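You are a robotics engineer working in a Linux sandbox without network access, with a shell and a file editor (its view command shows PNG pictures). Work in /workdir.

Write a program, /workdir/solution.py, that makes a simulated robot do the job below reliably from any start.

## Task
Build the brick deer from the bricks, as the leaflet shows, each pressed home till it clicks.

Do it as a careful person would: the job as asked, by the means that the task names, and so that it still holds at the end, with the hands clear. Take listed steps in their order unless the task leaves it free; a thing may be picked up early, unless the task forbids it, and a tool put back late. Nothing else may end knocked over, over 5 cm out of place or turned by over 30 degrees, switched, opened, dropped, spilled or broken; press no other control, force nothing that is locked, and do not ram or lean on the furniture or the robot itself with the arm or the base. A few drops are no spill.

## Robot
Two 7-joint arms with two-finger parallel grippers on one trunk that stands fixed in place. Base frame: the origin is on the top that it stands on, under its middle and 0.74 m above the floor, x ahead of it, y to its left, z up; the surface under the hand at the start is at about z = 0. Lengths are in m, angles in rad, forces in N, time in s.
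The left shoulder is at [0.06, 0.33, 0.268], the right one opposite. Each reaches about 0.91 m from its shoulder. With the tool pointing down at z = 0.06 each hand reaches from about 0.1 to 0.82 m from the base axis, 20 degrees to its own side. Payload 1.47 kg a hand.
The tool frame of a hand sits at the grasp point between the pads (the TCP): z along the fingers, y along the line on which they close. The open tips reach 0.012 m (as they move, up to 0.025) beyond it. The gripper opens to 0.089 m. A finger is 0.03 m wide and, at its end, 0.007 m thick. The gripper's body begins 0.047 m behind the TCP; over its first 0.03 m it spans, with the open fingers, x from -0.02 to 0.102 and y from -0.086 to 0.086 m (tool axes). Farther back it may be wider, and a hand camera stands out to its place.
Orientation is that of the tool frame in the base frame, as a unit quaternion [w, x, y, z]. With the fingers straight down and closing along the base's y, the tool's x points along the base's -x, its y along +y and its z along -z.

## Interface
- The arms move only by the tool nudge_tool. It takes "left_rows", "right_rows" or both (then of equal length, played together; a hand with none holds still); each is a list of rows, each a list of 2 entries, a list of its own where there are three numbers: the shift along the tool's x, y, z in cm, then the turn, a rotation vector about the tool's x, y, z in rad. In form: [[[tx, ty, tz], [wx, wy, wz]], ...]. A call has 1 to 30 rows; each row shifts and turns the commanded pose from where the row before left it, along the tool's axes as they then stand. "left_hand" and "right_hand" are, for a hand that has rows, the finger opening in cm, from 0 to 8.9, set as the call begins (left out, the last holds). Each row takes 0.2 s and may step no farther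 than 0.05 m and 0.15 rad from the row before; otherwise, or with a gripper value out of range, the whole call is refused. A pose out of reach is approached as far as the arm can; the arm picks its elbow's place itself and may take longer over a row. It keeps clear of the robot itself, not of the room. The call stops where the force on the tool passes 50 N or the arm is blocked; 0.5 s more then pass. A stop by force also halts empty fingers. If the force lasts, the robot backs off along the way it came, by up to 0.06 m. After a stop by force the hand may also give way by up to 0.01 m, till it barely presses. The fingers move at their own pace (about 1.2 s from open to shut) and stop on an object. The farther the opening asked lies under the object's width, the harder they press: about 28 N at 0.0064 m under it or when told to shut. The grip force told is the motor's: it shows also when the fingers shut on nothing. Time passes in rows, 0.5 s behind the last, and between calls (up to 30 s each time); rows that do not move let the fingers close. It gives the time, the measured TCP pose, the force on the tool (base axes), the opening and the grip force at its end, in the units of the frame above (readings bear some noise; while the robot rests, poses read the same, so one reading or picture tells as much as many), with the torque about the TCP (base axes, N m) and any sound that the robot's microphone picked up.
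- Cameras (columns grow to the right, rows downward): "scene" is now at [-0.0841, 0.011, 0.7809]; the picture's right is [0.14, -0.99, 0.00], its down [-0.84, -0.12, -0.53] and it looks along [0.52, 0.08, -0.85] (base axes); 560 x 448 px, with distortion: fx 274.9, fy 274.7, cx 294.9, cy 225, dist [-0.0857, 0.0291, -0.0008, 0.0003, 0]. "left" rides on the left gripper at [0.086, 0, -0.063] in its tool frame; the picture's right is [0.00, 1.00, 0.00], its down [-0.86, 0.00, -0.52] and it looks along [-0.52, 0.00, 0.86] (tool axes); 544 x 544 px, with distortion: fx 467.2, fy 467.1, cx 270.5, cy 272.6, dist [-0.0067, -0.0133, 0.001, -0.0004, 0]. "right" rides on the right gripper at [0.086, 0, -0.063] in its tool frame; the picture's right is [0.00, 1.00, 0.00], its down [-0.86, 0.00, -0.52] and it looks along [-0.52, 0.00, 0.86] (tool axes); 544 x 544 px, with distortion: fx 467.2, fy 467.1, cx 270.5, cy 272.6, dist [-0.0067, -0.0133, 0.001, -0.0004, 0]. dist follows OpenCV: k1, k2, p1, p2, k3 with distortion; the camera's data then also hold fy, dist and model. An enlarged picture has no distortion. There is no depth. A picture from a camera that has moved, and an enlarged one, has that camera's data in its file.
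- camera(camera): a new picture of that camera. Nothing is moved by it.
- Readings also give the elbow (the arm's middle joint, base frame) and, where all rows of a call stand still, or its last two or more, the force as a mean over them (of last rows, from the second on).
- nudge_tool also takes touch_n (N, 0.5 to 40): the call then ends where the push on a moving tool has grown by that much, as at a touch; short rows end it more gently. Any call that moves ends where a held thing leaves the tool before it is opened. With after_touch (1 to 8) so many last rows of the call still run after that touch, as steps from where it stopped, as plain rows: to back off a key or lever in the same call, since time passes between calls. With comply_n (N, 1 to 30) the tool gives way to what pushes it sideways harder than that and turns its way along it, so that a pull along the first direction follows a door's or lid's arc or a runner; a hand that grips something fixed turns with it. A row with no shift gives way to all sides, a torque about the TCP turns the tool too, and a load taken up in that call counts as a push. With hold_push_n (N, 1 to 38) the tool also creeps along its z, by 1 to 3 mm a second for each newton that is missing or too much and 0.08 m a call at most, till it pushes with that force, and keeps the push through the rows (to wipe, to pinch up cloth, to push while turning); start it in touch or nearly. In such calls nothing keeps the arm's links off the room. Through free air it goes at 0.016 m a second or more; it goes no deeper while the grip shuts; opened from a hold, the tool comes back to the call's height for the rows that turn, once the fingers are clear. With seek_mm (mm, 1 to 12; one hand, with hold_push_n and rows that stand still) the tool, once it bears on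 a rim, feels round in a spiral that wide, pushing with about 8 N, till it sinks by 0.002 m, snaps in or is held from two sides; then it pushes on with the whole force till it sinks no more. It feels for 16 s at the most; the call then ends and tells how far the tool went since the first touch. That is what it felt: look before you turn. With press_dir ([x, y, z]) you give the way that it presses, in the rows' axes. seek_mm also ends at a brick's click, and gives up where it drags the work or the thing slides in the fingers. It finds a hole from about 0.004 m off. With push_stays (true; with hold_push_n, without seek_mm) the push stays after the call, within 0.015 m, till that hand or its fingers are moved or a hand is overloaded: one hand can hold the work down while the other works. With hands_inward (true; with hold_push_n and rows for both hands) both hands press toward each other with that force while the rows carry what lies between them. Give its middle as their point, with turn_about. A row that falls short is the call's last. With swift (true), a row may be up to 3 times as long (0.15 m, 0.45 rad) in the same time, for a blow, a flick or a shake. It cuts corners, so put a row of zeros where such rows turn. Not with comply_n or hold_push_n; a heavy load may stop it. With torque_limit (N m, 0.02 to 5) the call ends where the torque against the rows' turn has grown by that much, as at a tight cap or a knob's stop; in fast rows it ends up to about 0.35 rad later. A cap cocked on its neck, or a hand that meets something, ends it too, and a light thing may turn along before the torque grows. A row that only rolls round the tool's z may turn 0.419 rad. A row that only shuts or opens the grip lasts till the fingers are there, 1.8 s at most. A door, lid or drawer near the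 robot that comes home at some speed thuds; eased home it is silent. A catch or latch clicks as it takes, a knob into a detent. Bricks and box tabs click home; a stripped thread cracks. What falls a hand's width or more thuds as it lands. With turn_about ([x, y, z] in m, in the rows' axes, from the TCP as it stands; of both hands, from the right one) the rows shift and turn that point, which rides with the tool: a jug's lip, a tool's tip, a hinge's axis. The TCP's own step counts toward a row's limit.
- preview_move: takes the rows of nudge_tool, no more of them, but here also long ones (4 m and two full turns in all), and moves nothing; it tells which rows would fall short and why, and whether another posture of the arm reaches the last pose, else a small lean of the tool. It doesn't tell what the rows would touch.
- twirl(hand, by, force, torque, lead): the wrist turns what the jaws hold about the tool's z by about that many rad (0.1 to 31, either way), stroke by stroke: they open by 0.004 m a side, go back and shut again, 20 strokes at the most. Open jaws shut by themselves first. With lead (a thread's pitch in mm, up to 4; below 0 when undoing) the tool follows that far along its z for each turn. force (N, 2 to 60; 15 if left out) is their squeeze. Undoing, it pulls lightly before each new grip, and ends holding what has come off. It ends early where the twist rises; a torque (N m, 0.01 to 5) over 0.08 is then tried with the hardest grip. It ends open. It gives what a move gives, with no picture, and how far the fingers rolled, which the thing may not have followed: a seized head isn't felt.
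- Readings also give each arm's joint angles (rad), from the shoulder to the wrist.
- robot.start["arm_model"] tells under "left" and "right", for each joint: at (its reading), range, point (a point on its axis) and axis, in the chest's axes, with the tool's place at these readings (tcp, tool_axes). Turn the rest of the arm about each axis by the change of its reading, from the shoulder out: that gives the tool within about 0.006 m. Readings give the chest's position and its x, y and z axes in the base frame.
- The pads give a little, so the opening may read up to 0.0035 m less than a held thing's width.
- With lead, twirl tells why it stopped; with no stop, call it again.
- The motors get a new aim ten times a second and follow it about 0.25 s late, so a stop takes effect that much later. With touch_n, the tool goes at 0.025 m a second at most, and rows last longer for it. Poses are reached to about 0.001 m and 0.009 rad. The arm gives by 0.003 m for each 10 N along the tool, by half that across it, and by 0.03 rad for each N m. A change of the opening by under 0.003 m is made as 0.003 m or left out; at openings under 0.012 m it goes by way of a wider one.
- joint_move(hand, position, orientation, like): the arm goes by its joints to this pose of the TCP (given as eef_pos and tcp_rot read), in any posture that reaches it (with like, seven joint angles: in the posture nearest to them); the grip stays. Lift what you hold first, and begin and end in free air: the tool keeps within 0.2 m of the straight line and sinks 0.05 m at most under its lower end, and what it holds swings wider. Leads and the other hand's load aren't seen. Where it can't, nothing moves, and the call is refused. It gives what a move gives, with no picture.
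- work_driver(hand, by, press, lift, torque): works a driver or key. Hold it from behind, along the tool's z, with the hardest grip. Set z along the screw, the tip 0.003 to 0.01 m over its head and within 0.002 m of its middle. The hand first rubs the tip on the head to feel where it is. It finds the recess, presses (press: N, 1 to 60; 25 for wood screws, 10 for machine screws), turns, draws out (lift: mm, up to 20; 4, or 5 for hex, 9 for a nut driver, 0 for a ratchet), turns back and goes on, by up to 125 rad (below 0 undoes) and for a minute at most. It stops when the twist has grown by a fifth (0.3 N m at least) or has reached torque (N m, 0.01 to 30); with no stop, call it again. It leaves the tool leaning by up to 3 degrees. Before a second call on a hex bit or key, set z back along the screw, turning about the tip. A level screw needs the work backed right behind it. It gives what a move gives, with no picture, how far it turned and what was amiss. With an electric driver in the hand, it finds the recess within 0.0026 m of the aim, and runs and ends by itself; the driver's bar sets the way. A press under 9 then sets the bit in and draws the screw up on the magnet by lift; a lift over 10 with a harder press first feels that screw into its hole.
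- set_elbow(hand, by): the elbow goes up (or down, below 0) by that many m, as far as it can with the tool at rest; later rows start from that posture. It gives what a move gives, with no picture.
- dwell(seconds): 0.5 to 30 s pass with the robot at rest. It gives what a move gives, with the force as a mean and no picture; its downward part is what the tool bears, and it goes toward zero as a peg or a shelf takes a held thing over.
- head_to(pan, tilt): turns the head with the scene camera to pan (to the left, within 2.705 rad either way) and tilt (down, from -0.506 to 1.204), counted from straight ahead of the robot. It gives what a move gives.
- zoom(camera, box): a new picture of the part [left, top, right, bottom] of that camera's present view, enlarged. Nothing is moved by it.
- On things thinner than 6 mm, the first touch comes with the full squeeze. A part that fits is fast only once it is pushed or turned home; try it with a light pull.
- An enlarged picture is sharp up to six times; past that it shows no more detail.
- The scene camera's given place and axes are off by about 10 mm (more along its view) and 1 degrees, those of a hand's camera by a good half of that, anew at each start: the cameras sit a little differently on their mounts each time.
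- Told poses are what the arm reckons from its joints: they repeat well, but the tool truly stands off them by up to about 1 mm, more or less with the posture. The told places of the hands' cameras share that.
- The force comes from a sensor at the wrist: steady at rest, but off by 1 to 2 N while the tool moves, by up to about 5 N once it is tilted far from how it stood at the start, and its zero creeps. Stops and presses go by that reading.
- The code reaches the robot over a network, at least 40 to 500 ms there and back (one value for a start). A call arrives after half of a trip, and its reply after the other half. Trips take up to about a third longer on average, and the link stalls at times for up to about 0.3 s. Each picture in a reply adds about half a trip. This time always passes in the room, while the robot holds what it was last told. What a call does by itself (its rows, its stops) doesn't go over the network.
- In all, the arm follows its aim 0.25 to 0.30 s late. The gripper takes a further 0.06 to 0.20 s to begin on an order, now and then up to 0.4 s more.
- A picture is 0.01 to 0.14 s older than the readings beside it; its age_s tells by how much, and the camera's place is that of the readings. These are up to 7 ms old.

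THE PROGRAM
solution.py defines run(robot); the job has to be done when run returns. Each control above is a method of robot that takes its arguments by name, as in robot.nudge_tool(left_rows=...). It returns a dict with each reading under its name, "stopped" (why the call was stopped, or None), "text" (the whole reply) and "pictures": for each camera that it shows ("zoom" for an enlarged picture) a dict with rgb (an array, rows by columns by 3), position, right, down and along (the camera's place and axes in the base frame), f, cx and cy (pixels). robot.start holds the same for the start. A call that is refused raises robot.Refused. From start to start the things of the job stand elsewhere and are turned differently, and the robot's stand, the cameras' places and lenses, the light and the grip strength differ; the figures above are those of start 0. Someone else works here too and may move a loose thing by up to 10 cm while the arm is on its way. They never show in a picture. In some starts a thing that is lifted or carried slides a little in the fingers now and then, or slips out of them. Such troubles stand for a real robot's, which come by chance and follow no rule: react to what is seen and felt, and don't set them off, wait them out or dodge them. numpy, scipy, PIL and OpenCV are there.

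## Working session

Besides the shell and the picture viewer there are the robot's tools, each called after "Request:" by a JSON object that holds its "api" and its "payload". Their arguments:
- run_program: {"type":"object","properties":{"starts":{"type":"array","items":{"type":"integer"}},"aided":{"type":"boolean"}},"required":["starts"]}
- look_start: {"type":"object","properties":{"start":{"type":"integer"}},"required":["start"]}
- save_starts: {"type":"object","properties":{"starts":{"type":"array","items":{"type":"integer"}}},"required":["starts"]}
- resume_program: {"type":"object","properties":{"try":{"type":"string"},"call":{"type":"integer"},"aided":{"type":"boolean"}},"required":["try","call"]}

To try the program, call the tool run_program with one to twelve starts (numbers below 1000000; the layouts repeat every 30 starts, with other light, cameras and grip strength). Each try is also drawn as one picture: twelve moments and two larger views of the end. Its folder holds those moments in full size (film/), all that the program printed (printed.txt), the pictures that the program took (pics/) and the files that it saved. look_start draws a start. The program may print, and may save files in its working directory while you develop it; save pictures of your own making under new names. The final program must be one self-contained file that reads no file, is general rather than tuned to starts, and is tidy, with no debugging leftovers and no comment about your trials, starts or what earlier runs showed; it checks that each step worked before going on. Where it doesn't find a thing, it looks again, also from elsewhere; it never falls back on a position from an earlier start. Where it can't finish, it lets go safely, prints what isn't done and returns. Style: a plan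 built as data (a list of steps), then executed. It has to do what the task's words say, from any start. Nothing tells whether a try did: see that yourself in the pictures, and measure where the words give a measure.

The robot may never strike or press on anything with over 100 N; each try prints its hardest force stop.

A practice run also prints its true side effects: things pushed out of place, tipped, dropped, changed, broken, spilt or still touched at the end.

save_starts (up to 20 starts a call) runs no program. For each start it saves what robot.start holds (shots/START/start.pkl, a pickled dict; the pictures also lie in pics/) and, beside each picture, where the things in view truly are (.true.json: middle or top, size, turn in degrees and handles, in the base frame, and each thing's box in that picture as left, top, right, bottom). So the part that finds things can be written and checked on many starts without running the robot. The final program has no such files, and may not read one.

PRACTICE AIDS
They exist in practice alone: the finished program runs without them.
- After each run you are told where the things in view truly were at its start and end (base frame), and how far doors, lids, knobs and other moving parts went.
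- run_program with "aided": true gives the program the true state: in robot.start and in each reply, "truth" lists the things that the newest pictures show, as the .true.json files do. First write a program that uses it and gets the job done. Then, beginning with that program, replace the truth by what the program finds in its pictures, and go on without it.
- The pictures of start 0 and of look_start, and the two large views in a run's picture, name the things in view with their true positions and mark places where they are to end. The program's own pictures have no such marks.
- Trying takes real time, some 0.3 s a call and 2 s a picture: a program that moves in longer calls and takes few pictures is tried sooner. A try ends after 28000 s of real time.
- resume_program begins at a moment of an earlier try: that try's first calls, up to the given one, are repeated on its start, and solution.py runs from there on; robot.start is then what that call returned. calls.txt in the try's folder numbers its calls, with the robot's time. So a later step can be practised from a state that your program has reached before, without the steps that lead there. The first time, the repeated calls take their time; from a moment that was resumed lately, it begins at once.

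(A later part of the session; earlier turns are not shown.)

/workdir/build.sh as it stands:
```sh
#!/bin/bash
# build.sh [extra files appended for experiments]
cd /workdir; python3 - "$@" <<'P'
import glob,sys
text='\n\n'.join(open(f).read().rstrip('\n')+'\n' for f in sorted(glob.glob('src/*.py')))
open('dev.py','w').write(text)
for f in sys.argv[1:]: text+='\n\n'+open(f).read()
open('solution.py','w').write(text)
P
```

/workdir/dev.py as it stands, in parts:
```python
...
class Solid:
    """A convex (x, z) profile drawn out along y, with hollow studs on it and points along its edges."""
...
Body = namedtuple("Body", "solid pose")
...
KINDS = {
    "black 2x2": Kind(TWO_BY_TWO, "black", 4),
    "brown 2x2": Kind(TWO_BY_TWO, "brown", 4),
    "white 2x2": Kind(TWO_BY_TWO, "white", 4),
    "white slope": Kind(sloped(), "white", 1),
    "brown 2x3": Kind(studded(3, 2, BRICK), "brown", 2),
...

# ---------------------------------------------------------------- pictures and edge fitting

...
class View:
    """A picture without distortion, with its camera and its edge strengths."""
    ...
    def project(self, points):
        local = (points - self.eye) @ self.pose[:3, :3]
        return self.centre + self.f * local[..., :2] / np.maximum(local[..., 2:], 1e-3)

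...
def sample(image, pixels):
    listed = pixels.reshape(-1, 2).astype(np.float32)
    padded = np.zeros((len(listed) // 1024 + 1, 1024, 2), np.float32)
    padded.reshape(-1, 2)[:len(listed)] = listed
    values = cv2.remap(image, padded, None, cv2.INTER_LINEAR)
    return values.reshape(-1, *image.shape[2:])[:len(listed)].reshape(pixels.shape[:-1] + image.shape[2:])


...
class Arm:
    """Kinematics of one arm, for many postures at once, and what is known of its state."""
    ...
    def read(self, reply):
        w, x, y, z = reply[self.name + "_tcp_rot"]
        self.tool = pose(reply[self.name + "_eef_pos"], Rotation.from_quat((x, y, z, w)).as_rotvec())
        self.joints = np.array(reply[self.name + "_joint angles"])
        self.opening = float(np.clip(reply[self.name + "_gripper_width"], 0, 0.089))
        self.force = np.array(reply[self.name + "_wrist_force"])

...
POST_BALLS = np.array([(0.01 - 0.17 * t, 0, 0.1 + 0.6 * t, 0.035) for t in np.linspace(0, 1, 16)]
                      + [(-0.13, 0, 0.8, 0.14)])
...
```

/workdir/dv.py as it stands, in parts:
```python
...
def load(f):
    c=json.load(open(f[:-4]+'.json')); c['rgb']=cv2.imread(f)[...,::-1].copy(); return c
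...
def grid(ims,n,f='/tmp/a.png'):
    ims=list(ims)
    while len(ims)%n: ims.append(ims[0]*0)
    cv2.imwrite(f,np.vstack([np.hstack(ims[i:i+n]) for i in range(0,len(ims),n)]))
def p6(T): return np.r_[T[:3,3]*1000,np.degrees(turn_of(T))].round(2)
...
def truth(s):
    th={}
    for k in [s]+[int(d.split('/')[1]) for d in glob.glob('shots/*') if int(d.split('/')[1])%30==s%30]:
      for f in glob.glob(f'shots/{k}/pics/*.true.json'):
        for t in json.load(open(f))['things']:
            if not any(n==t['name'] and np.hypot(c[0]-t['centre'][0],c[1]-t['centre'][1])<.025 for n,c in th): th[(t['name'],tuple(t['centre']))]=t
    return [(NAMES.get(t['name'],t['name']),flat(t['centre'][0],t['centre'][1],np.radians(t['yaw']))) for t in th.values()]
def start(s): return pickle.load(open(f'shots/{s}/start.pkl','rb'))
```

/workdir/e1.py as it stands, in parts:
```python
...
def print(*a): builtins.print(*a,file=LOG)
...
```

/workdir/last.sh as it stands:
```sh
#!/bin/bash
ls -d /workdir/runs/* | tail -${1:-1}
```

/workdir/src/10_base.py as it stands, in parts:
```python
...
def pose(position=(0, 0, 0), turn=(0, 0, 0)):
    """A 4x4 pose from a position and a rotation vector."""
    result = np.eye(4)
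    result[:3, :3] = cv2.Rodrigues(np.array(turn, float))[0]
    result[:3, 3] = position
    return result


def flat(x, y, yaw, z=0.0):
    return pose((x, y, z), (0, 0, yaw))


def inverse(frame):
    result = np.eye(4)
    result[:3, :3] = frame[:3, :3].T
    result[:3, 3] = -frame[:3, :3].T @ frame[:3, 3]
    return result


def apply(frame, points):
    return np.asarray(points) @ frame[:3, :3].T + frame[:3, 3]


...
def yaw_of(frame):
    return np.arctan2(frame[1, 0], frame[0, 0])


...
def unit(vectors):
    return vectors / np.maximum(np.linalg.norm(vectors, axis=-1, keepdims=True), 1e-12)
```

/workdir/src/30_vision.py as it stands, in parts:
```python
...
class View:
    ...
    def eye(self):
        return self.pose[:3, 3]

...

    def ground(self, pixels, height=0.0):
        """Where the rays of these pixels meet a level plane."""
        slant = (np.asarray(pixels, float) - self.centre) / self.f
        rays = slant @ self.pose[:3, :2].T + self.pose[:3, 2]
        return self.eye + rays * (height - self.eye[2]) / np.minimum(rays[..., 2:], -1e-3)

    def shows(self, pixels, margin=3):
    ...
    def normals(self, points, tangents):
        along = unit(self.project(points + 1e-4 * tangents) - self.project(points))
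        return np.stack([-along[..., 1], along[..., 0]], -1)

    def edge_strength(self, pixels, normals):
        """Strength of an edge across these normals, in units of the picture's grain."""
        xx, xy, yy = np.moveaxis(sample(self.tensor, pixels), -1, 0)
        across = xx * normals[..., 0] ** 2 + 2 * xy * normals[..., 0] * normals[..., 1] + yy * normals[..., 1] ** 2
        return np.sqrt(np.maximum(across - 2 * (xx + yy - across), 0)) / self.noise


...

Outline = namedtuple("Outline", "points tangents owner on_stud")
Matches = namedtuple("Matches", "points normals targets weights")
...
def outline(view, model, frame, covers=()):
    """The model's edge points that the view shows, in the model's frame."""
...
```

View /tmp/sc0.png

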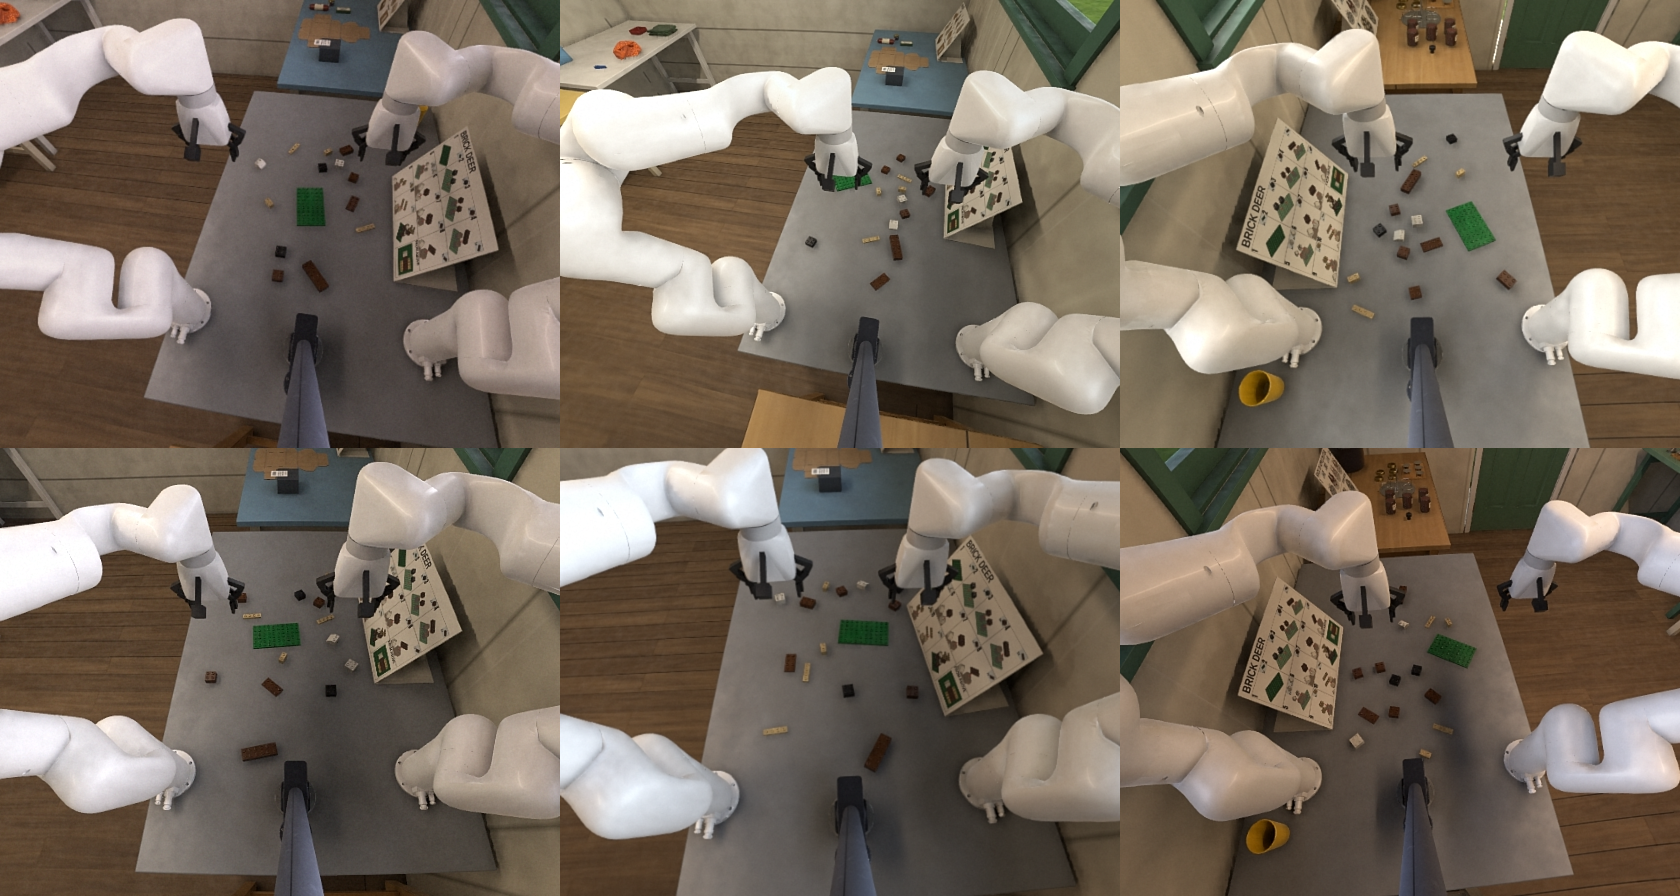

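View /tmp/sc1.png

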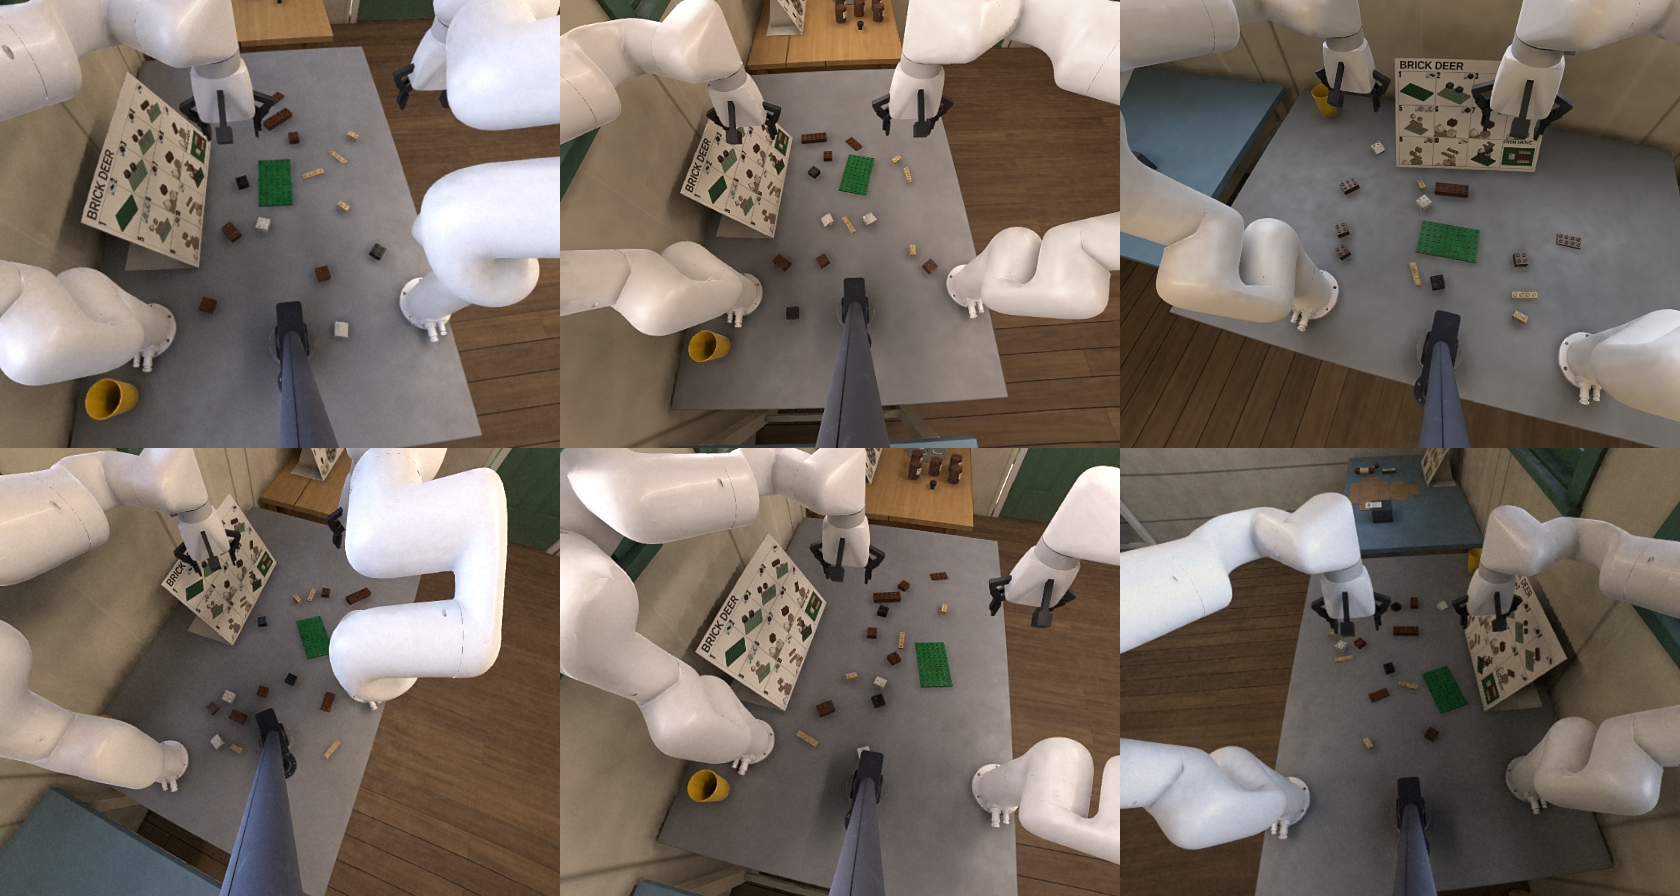

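View /tmp/sc2.png

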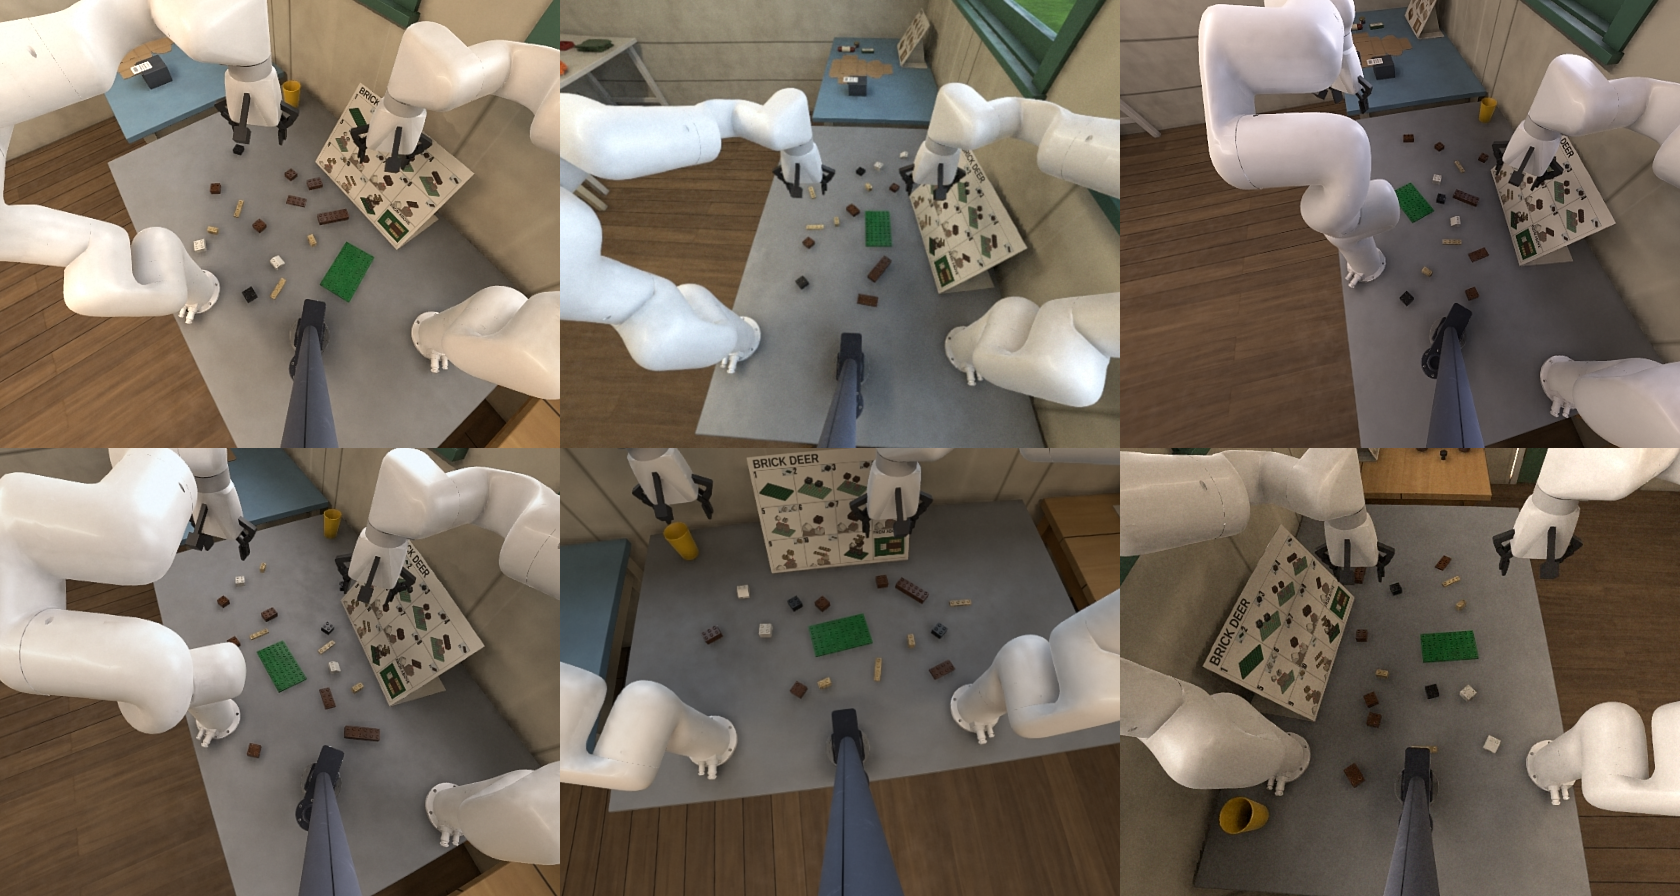

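View /tmp/sc3.png

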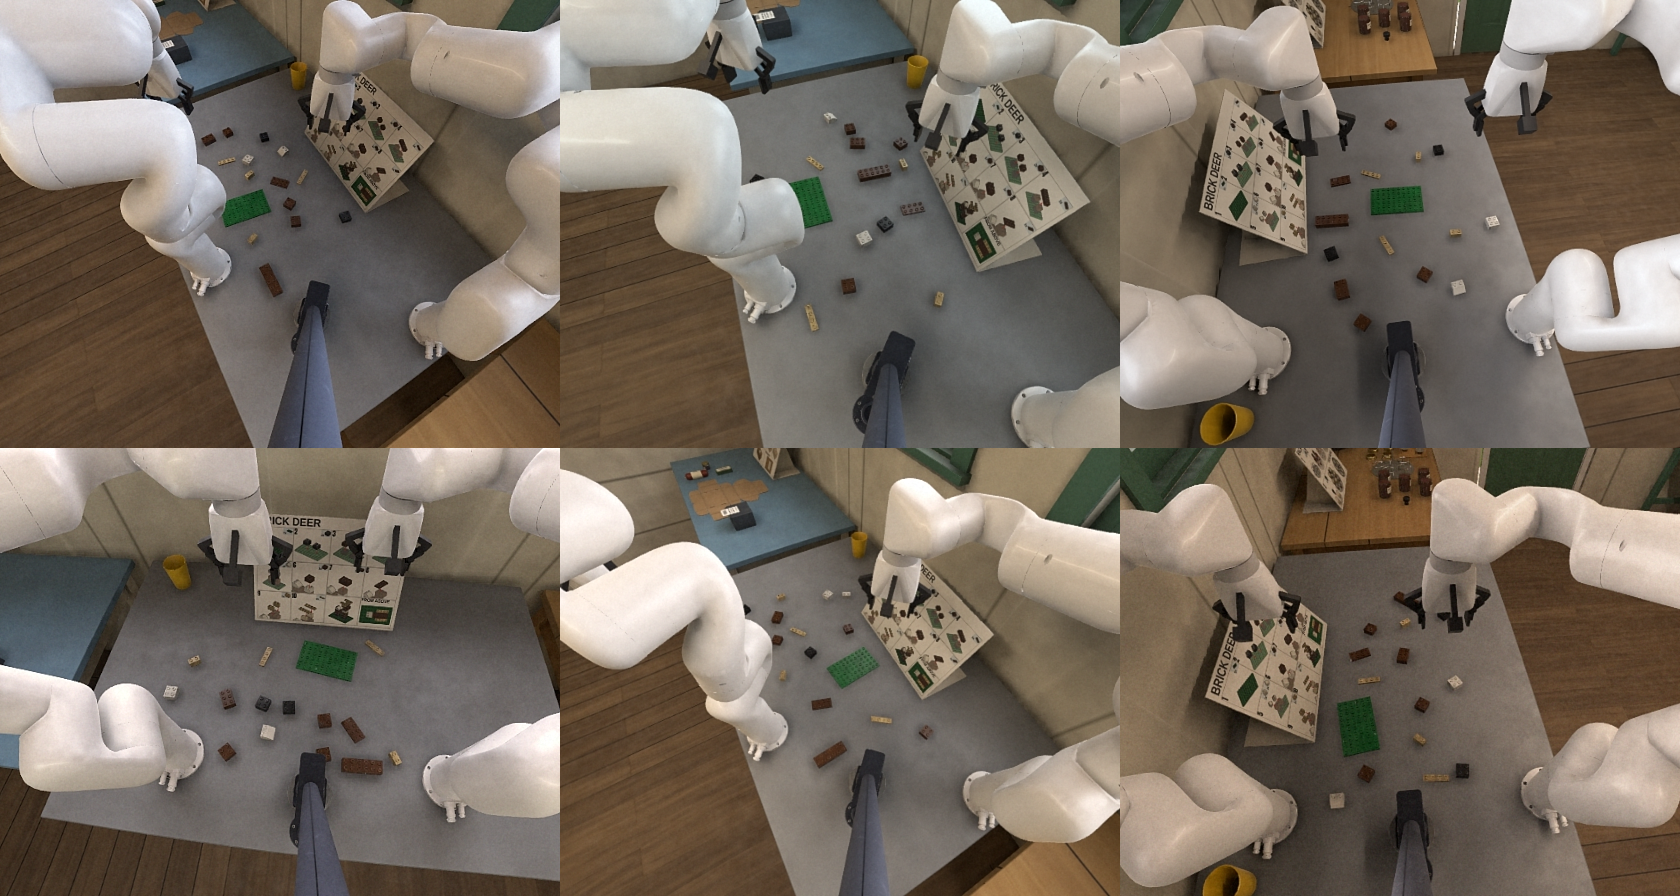

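View /tmp/sc4.png

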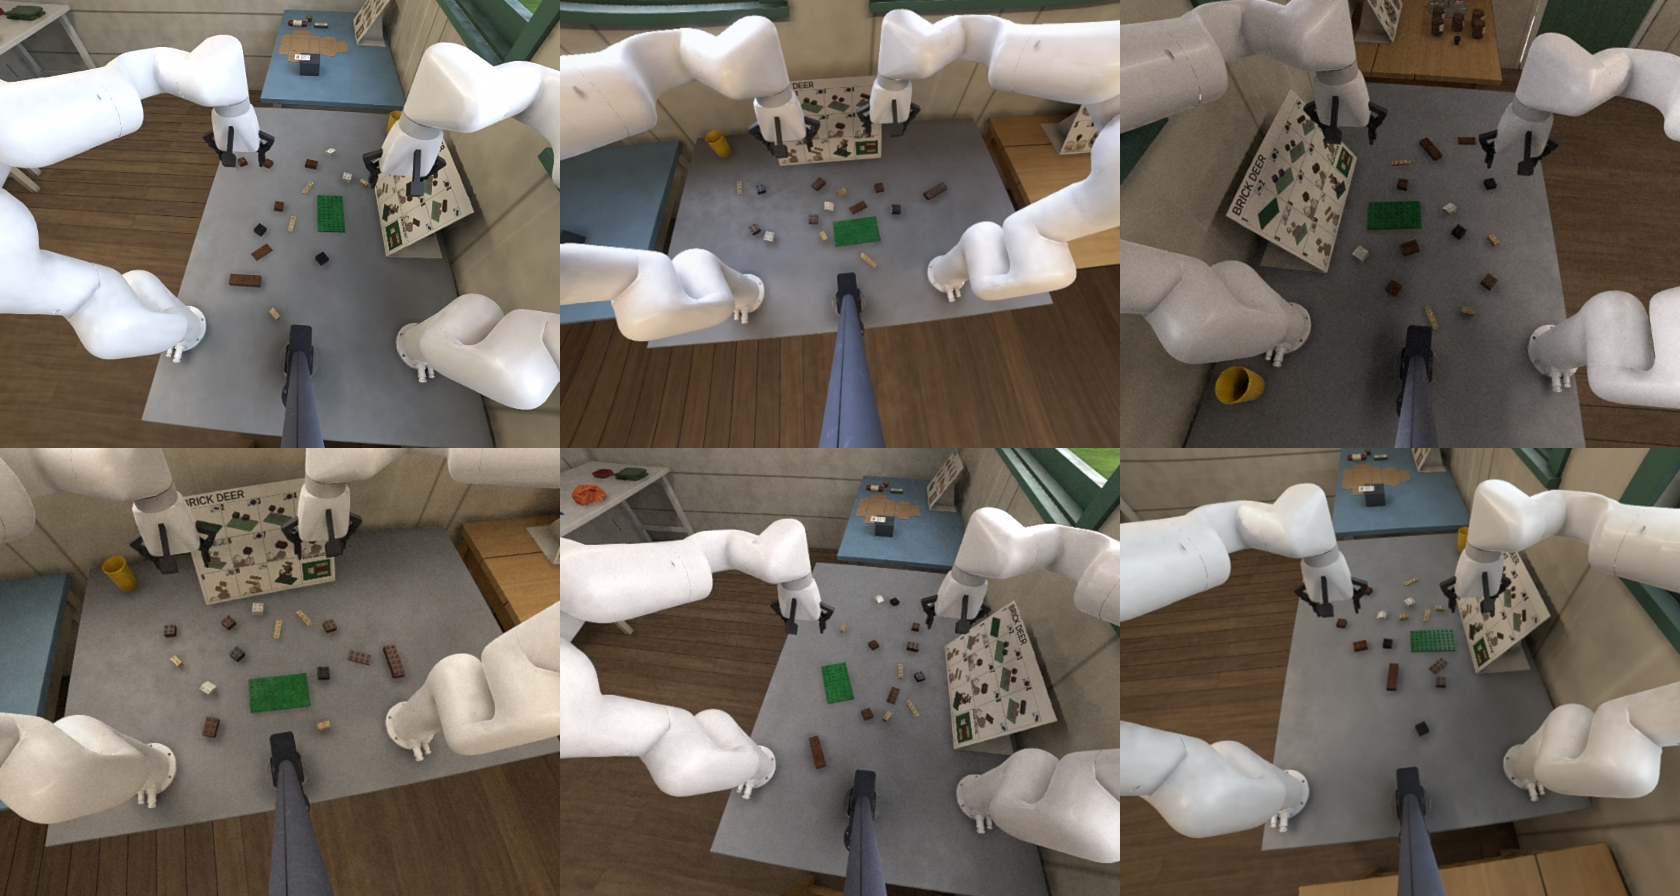

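Request:
{"api": "save_starts", "payload": {"starts": [30,31,32,33,34,35,36,37,38,39,40,41,42,43,44,45,46,47,48,49]}}

```text
shots/30: start.pkl, pics/000_scene.true.json, pics/000_right.true.json, pics/000_left.true.json
shots/31: start.pkl, pics/000_scene.true.json, pics/000_right.true.json, pics/000_left.true.json
shots/32: start.pkl, pics/000_scene.true.json, pics/000_right.true.json, pics/000_left.true.json
shots/33: start.pkl, pics/000_scene.true.json, pics/000_right.true.json, pics/000_left.true.json
shots/34: start.pkl, pics/000_scene.true.json, pics/000_right.true.json, pics/000_left.true.json
shots/35: start.pkl, pics/000_scene.true.json, pics/000_right.true.json, pics/000_left.true.json
shots/36: start.pkl, pics/000_scene.true.json, pics/000_right.true.json, pics/000_left.true.json
shots/37: start.pkl, pics/000_scene.true.json, pics/000_right.true.json, pics/000_left.true.json
shots/38: start.pkl, pics/000_scene.true.json, pics/000_right.true.json, pics/000_left.true.json
shots/39: start.pkl, pics/000_scene.true.json, pics/000_right.true.json, pics/000_left.true.json
shots/40: start.pkl, pics/000_scene.true.json, pics/000_right.true.json, pics/000_left.true.json
shots/41: start.pkl, pics/000_scene.true.json, pics/000_right.true.json, pics/000_left.true.json
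shots/42: start.pkl, pics/000_scene.true.json, pics/000_right.true.json, pics/000_left.true.json
shots/43: start.pkl, pics/000_scene.true.json, pics/000_right.true.json, pics/000_left.true.json
shots/44: start.pkl, pics/000_scene.true.json, pics/000_right.true.json, pics/000_left.true.json
shots/45: start.pkl, pics/000_scene.true.json, pics/000_right.true.json, pics/000_left.true.json
shots/46: start.pkl, pics/000_scene.true.json, pics/000_right.true.json, pics/000_left.true.json
shots/47: start.pkl, pics/000_scene.true.json, pics/000_right.true.json, pics/000_left.true.json
shots/48: start.pkl, pics/000_scene.true.json, pics/000_right.true.json, pics/000_left.true.json
shots/49: start.pkl, pics/000_scene.true.json, pics/000_right.true.json, pics/000_left.true.json
```

Request:
{"api": "save_starts", "payload": {"starts": [50,51,52,53,54,55,56,57,58,59]}}

```text
shots/50: start.pkl, pics/000_scene.true.json, pics/000_right.true.json, pics/000_left.true.json
shots/51: start.pkl, pics/000_scene.true.json, pics/000_right.true.json, pics/000_left.true.json
shots/52: start.pkl, pics/000_scene.true.json, pics/000_right.true.json, pics/000_left.true.json
shots/53: start.pkl, pics/000_scene.true.json, pics/000_right.true.json, pics/000_left.true.json
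shots/54: start.pkl, pics/000_scene.true.json, pics/000_right.true.json, pics/000_left.true.json
shots/55: start.pkl, pics/000_scene.true.json, pics/000_right.true.json, pics/000_left.true.json
shots/56: start.pkl, pics/000_scene.true.json, pics/000_right.true.json, pics/000_left.true.json
shots/57: start.pkl, pics/000_scene.true.json, pics/000_right.true.json, pics/000_left.true.json
shots/58: start.pkl, pics/000_scene.true.json, pics/000_right.true.json, pics/000_left.true.json
shots/59: start.pkl, pics/000_scene.true.json, pics/000_right.true.json, pics/000_left.true.json
```

```bash
cd /workdir && cat > /tmp/m.py <<'E'
import sys; sys.path.insert(0,'/workdir')
from dv import *
ims=[]
for s in (0,30,1,2,8,9,12,16,18,21,51,28):
    st=start(s); v=View(st['pictures']['scene'])
    tr=[t for t in json.load(open(f'shots/{s}/pics/000_scene.true.json'))['things']]
    L=[t for t in tr if t['name']=='leaflet'][0]; T=flat(*L['centre'][:2],np.radians(L['yaw']))
    xs,ys=np.meshgrid(np.arange(-1.0,1.0,.005),np.arange(0.3,-1.0,-.005))
    P=apply(T,np.dstack([xs,ys,0*xs])); im=sample(v.rgb,v.project(P))[...,::-1].copy()
    for y in (0.125,0,-.5,-.7): cv2.line(im,(0,int((.3-y)/.005)),(400,int((.3-y)/.005)),(0,255,255),1)
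    for x in (-.7,0,.7): cv2.line(im,(int((x+1)/.005),0),(int((x+1)/.005),260),(0,255,255),1)
    for k,p in truth(s):
        q=apply(inverse(T),p[:3,3]); cv2.circle(im,(int((q[0]+1)/.005),int((.3-q[1])/.005)),2,(0,0,255),-1)
    cv2.putText(im,str(s),(5,15),0,.5,(255,255,255)); ims.append(im)
    print(s,L['centre'],L['yaw'])
grid(ims,4)
E
python3 /tmp/m.py
```

```text
0 [0.434, -0.35, 0.133] 178.0
30 [0.434, -0.35, 0.133] 178.0
1 [0.63, -0.348, 0.133] 176.0
2 [0.388, 0.343, 0.133] 2.0
8 [0.626, 0.049, 0.133] -79.0
9 [0.586, -0.04, 0.133] -42.0
12 [0.51, -0.141, 0.133] -135.0Traceback (most recent call last):
  File "/tmp/m.py", line 7, in <module>
    L=[t for t in tr if t['name']=='leaflet'][0]; T=flat(*L['centre'][:2],np.radians(L['yaw']))
      ~~~~~~~~~~~~~~~~~~~~~~~~~~~~~~~~~~~~~~~^^^
IndexError: list index out of range
```

View /tmp/a.png

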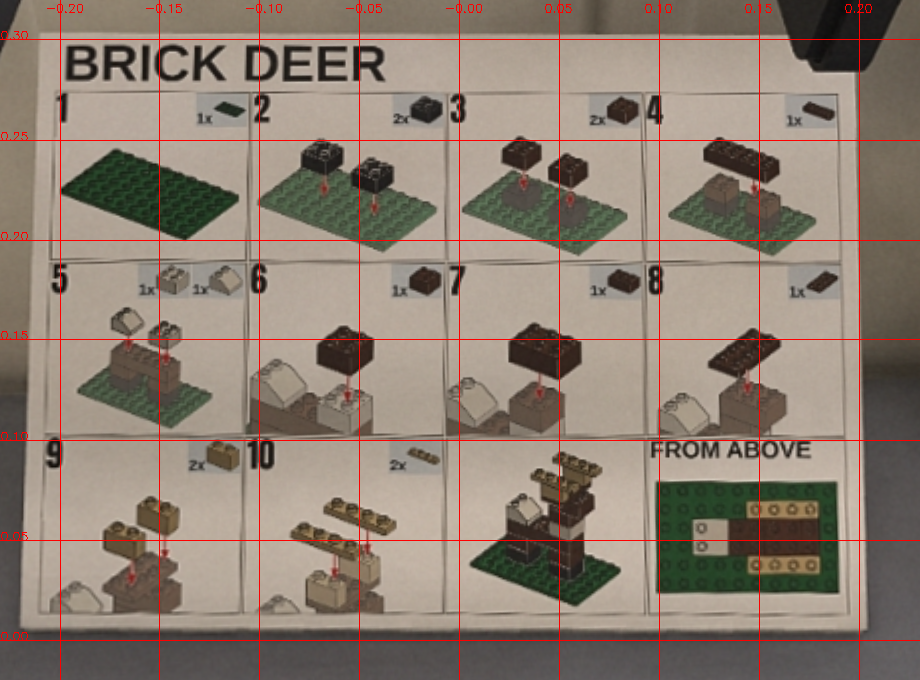

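```bash
cd /workdir && cat > /tmp/m.py <<'E'
import sys; sys.path.insert(0,'/workdir')
from dv import *
print([s for s in range(30) if 'leaflet' not in dict(truth(s))], [(s,len([k for k,p in truth(s) if k in KINDS])) for s in range(30)])
ims=[]
for s in (0,30,1,2,8,9,12,17,18,21,51,28):
    st=start(s); v=View(st['pictures']['scene'])
    T=dict(truth(s))['leaflet']
    xs,ys=np.meshgrid(np.arange(-1.0,1.0,.005),np.arange(0.3,-1.0,-.005))
    P=apply(T,np.dstack([xs,ys,0*xs])); im=sample(v.rgb,v.project(P))[...,::-1].copy()
    for y in (0.125,0,-.5,-.7): cv2.line(im,(0,int((.3-y)/.005)),(400,int((.3-y)/.005)),(0,255,255),1)
    for x in (-.7,0,.7): cv2.line(im,(int((x+1)/.005),0),(int((x+1)/.005),260),(0,255,255),1)
    for k,p in truth(s):
        q=apply(inverse(T),p[:3,3]); cv2.circle(im,(int((q[0]+1)/.005),int((.3-q[1])/.005)),2,(0,0,255),-1)
    cv2.putText(im,str(s),(5,15),0,.5,(255,255,255)); ims.append(im)
grid(ims,4)
E
python3 /tmp/m.py
```

```text
[] [(0, 14), (1, 14), (2, 14), (3, 14), (4, 14), (5, 14), (6, 14), (7, 14), (8, 13), (9, 14), (10, 14), (11, 14), (12, 14), (13, 14), (14, 14), (15, 14), (16, 14), (17, 14), (18, 14), (19, 14), (20, 14), (21, 14), (22, 14), (23, 14), (24, 14), (25, 14), (26, 14), (27, 14), (28, 14), (29, 14)]
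```

View /tmp/a.png

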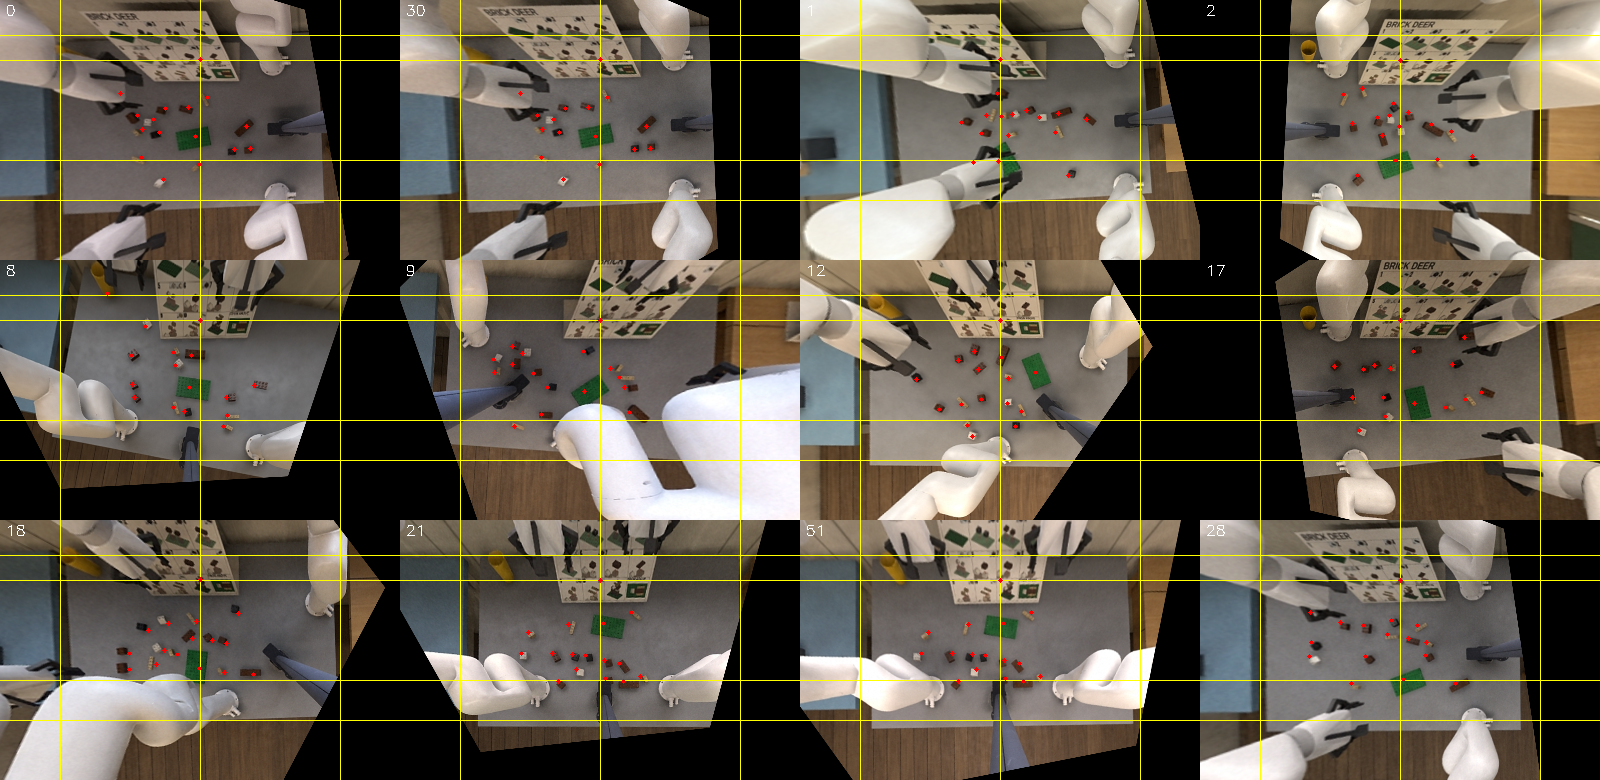

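```bash
cd /workdir && python3 - <<'E'
import re
p='src/30_vision.py'; s=open(p).read()
s=s.replace('''    def ground(self, pixels, height=0.0):
        """Where the rays of these pixels meet a level plane."""
        slant = (np.asarray(pixels, float) - self.centre) / self.f
        rays = slant @ self.pose[:3, :2].T + self.pose[:3, 2]
        return self.eye + rays * (height - self.eye[2]) / np.minimum(rays[..., 2:], -1e-3)
''','''    def rays(self, pixels):
        return (np.asarray(pixels, float) - self.centre) / self.f @ self.pose[:3, :2].T + self.pose[:3, 2]

    def ground(self, pixels, height=0.0):
        """Where the rays of these pixels meet a level plane."""
        rays = self.rays(pixels)
        return self.eye + rays * (height - self.eye[2]) / np.minimum(rays[..., 2:], -1e-3)

    def pixels(self, step=1):
        return np.dstack(np.meshgrid(*(np.arange((step - 1) / 2, size, step) for size in self.shape)))

    def ball_mask(self, balls):
        """The pixels that show any of these balls."""
        apart = balls[:, :3] - self.eye
        spare = (apart ** 2).sum(1) - balls[:, 3] ** 2
        hit = (unit(self.rays(self.pixels(4))) @ apart[spare > 0].T > np.sqrt(spare[spare > 0])).any(2)
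        return cv2.resize(hit.astype(np.uint8), self.rgb.shape[1::-1], interpolation=cv2.INTER_NEAREST) > 0

    def body_mask(self, bodies, margin=0):
        """The pixels that show any of these bodies, or lie within so many pixels of one."""
        mask = np.zeros(self.rgb.shape[:2], np.uint8)
        for body in bodies:
            corners = np.clip(self.project(apply(body.pose, body.solid.hull)), -5000, 5000)
            cv2.fillConvexPoly(mask, cv2.convexHull(np.round(corners).astype(np.int32)), 1)
        return grown(mask, margin)

    def greenness(self):
        red, green, blue = np.moveaxis(self.smooth, -1, 0)
        return (green - np.maximum(red, blue)) / (green + 15)
''')
s=s.replace('''Outline = namedtuple(''','''def grown(mask, margin):
    size = 2 * int(round(margin)) + 1
    return cv2.dilate(mask.astype(np.uint8), cv2.getStructuringElement(cv2.MORPH_ELLIPSE, (size, size))) > 0


def blobs(mask, least):
    """The pixel lists of a mask's connected parts, largest first."""
    count, labels, facts, _ = cv2.connectedComponentsWithStats(mask.astype(np.uint8))
    order = [i for i in np.argsort(-facts[:, cv2.CC_STAT_AREA]) if i and facts[i, cv2.CC_STAT_AREA] >= least]
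    return [np.argwhere(labels == i)[:, ::-1] for i in order]


Outline = namedtuple(''',1)
open(p,'w').write(s)
E
cat > src/50_room.py <<'E'
# ---------------------------------------------------------------- finding the leaflet, the wall, the cup and the base

# The leaflet's frame stands on the table under its middle, with x towards the wall.
LEAFLET = Solid([(-0.0965, 0), (0.0965, 0), (0.0375, 0.265)], 0.42, spacing=0.008)
SHEET = pose((-0.0965, 0, 0), (0, 0.468, 0))
SHEET_GREENS = [(0.148, 0.218), (0.048, 0.207), (-0.052, 0.205), (-0.149, 0.203), (0.151, 0.117), (-0.037, 0.033),
                (-0.117, 0.055), (-0.15, 0.07), (-0.15, 0.024)]
WALL_BEHIND_LEAFLET = 0.11


def on_sheet(places):
    return apply(SHEET, np.c_[np.zeros(len(places)), places])


def flat_grid(frame, xs, ys, yaws):
    turns = np.array([flat(0, 0, yaw) for yaw in yaws])
    frames = np.tile(turns, (len(xs) * len(ys), 1, 1))
    frames[:, :2, 3] = np.repeat(list(itertools.product(xs, ys)), len(yaws), 0)
    return frame @ frames


def spread(frames, points):
    return points @ frames[:, :3, :3].transpose(0, 2, 1) + frames[:, None, :3, 3]


def edge_scores(view, frames, points, tangents, blocked):
    """How well each placing of an outline lies on the picture's edges, from -1 to 1; hidden parts count as 0."""
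    placed = spread(frames, points)
    pixels = view.project(placed)
    strength = view.edge_strength(pixels, view.normals(placed, tangents @ frames[:, :3, :3].transpose(0, 2, 1)))
    return ((strength - 2) / (strength + 2) * sample((~blocked).astype(np.float32), pixels)).mean(1)


def find_leaflet(view, blocked):
    """The leaflet's pose by its print, its green pictures and its border, or None."""
    grey = view.smooth.mean(2)
    printed = cv2.GaussianBlur(np.minimum(view.slope / (cv2.blur(grey, (9, 9)) + 10), 0.15), (0, 0), 3)
    paper = cv2.GaussianBlur(cv2.dilate(grey, np.ones((3, 3))), (0, 0), 2) / np.median(grey[~blocked])
    inked = np.minimum(printed / 0.08, 1) * np.clip(paper, 0, 1) - 0.4
    green = np.clip(cv2.GaussianBlur(np.clip(view.greenness(), 0, 0.1), (0, 0), 2.5) / 0.04, 0, 1)
    inked, green = (np.float32(layer * ~blocked) for layer in (inked, green))
    inside = on_sheet(list(itertools.product(np.linspace(-0.185, 0.185, 8), np.linspace(0.025, 0.27, 5))))
    around = on_sheet([(y, z) for y in np.linspace(-0.2, 0.2, 5) for z in (-0.045, 0.34)]
                      + [(y, z) for y in (-0.25, 0.25) for z in np.linspace(0.02, 0.28, 4)])

    def likeness(frames):
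        return (sample(inked, view.project(spread(frames, inside))).mean(1)
                - 0.5 * sample(inked, view.project(spread(frames, around))).mean(1)
                + 0.4 * sample(green, view.project(spread(frames, on_sheet(SHEET_GREENS)))).mean(1))

    frames = flat_grid(np.eye(4), np.arange(-0.2, 0.95, 0.03), np.arange(-0.75, 0.76, 0.03), np.arange(42) * np.pi / 21)
    frames = frames[((frames[:, :3, 3] - view.eye) * frames[:, :3, 0]).sum(1) > 0]
    scores = np.concatenate([likeness(part) for part in np.array_split(frames, 8)])
    best = frames[scores.argmax()]
    for shift, turn in ((0.036, 0.18), (0.012, 0.06)):
        lines = outline(view, [Body(LEAFLET, np.eye(4))], best)
        front = np.flatnonzero(np.abs(apply(inverse(SHEET), lines.points)[:, 0]) < 0.002)[::2]
        shifts = np.linspace(-shift, shift, 19)
        frames = flat_grid(best, shifts, shifts, np.linspace(-turn, turn, 13))
        scores = likeness(frames) + edge_scores(view, frames, lines.points[front], lines.tangents[front], blocked)
        best = frames[scores.argmax()]
    return best, scores.max()


def find_wall(view, blocked, leaflet):
    """The foot of the wall behind the leaflet; it runs as the table's edges do."""
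    along = np.linspace(-0.5, 0.5, 60)[:, None]
    edges = [(np.c_[np.arange(-0.9, -0.6, 0.003), np.zeros((100, 2))], (0, 1, 0), 0.0)]
    edges += [(np.c_[np.full(120, -0.35), side * np.arange(0.48, 0.839, 0.003), np.zeros(120)], (0.7, 0, 0), 0.0)
              for side in (-1, 1)]
    turns, scores = np.radians(np.arange(-16, 16.1, 0.5)), []
    for turn in turns:
        score = 0
        for middles, way, _ in edges:
            frames = leaflet @ flat(0, 0, turn) @ np.array([pose(middle) for middle in middles])
            score += edge_scores(view, frames, along * way, np.tile(unit(np.array(way)), (60, 1)), blocked).max()
        scores.append(score)
    return leaflet @ flat(0, 0, turns[np.argmax(scores)]) @ pose((WALL_BEHIND_LEAFLET, 0, 0))
E
./build.sh; cat > /tmp/m.py <<'E'
import sys; sys.path.insert(0,'/workdir')
from dv import *
ims=[]
for s in range(60):
    st=start(s); v=View(st['pictures']['scene']); t0=time.time()
    arms=[Arm(n,st) for n in ('left','right')]
    balls=[POST_BALLS]
    for a in arms:
        c,r=a.balls(a.joints[None],a.opening); balls.append(np.c_[c[0],r+0.018])
    blocked=v.ball_mask(np.vstack(balls))
    L,sc=find_leaflet(v,blocked); t1=time.time()
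    W=find_wall(v,blocked,L)
    T=dict(truth(s))['leaflet']@flat(0,0,np.pi/2)
    print(s,p6(inverse(T)@L)[[0,1,5]],round(sc,2),'wall',p6(inverse(T)@W)[[0,5]],np.degrees(yaw_of(W)).round(1),'shoulder',[round(-apply(inverse(W),a.shoulder)[0],3) for a in arms],round(t1-t0,2),round(time.time()-t1,2))
E
python3 /tmp/m.py
```

```text
Traceback (most recent call last):
  File "/tmp/m.py", line 12, in <module>
    W=find_wall(v,blocked,L)
  File "/workdir/dev.py", line 680, in find_wall
    edges = [(np.c_[np.arange(-0.9, -0.6, 0.003), np.zeros((100, 2))], (0, 1, 0), 0.0)]
              ~~~~~^^^^^^^^^^^^^^^^^^^^^^^^^^^^^^^^^^^^^^^^^^^^^^^^^^
ValueError: all the input array dimensions except for the concatenation axis must match exactly, but along dimension 0, the array at index 0 has size 101 and the array at index 1 has size 100
```

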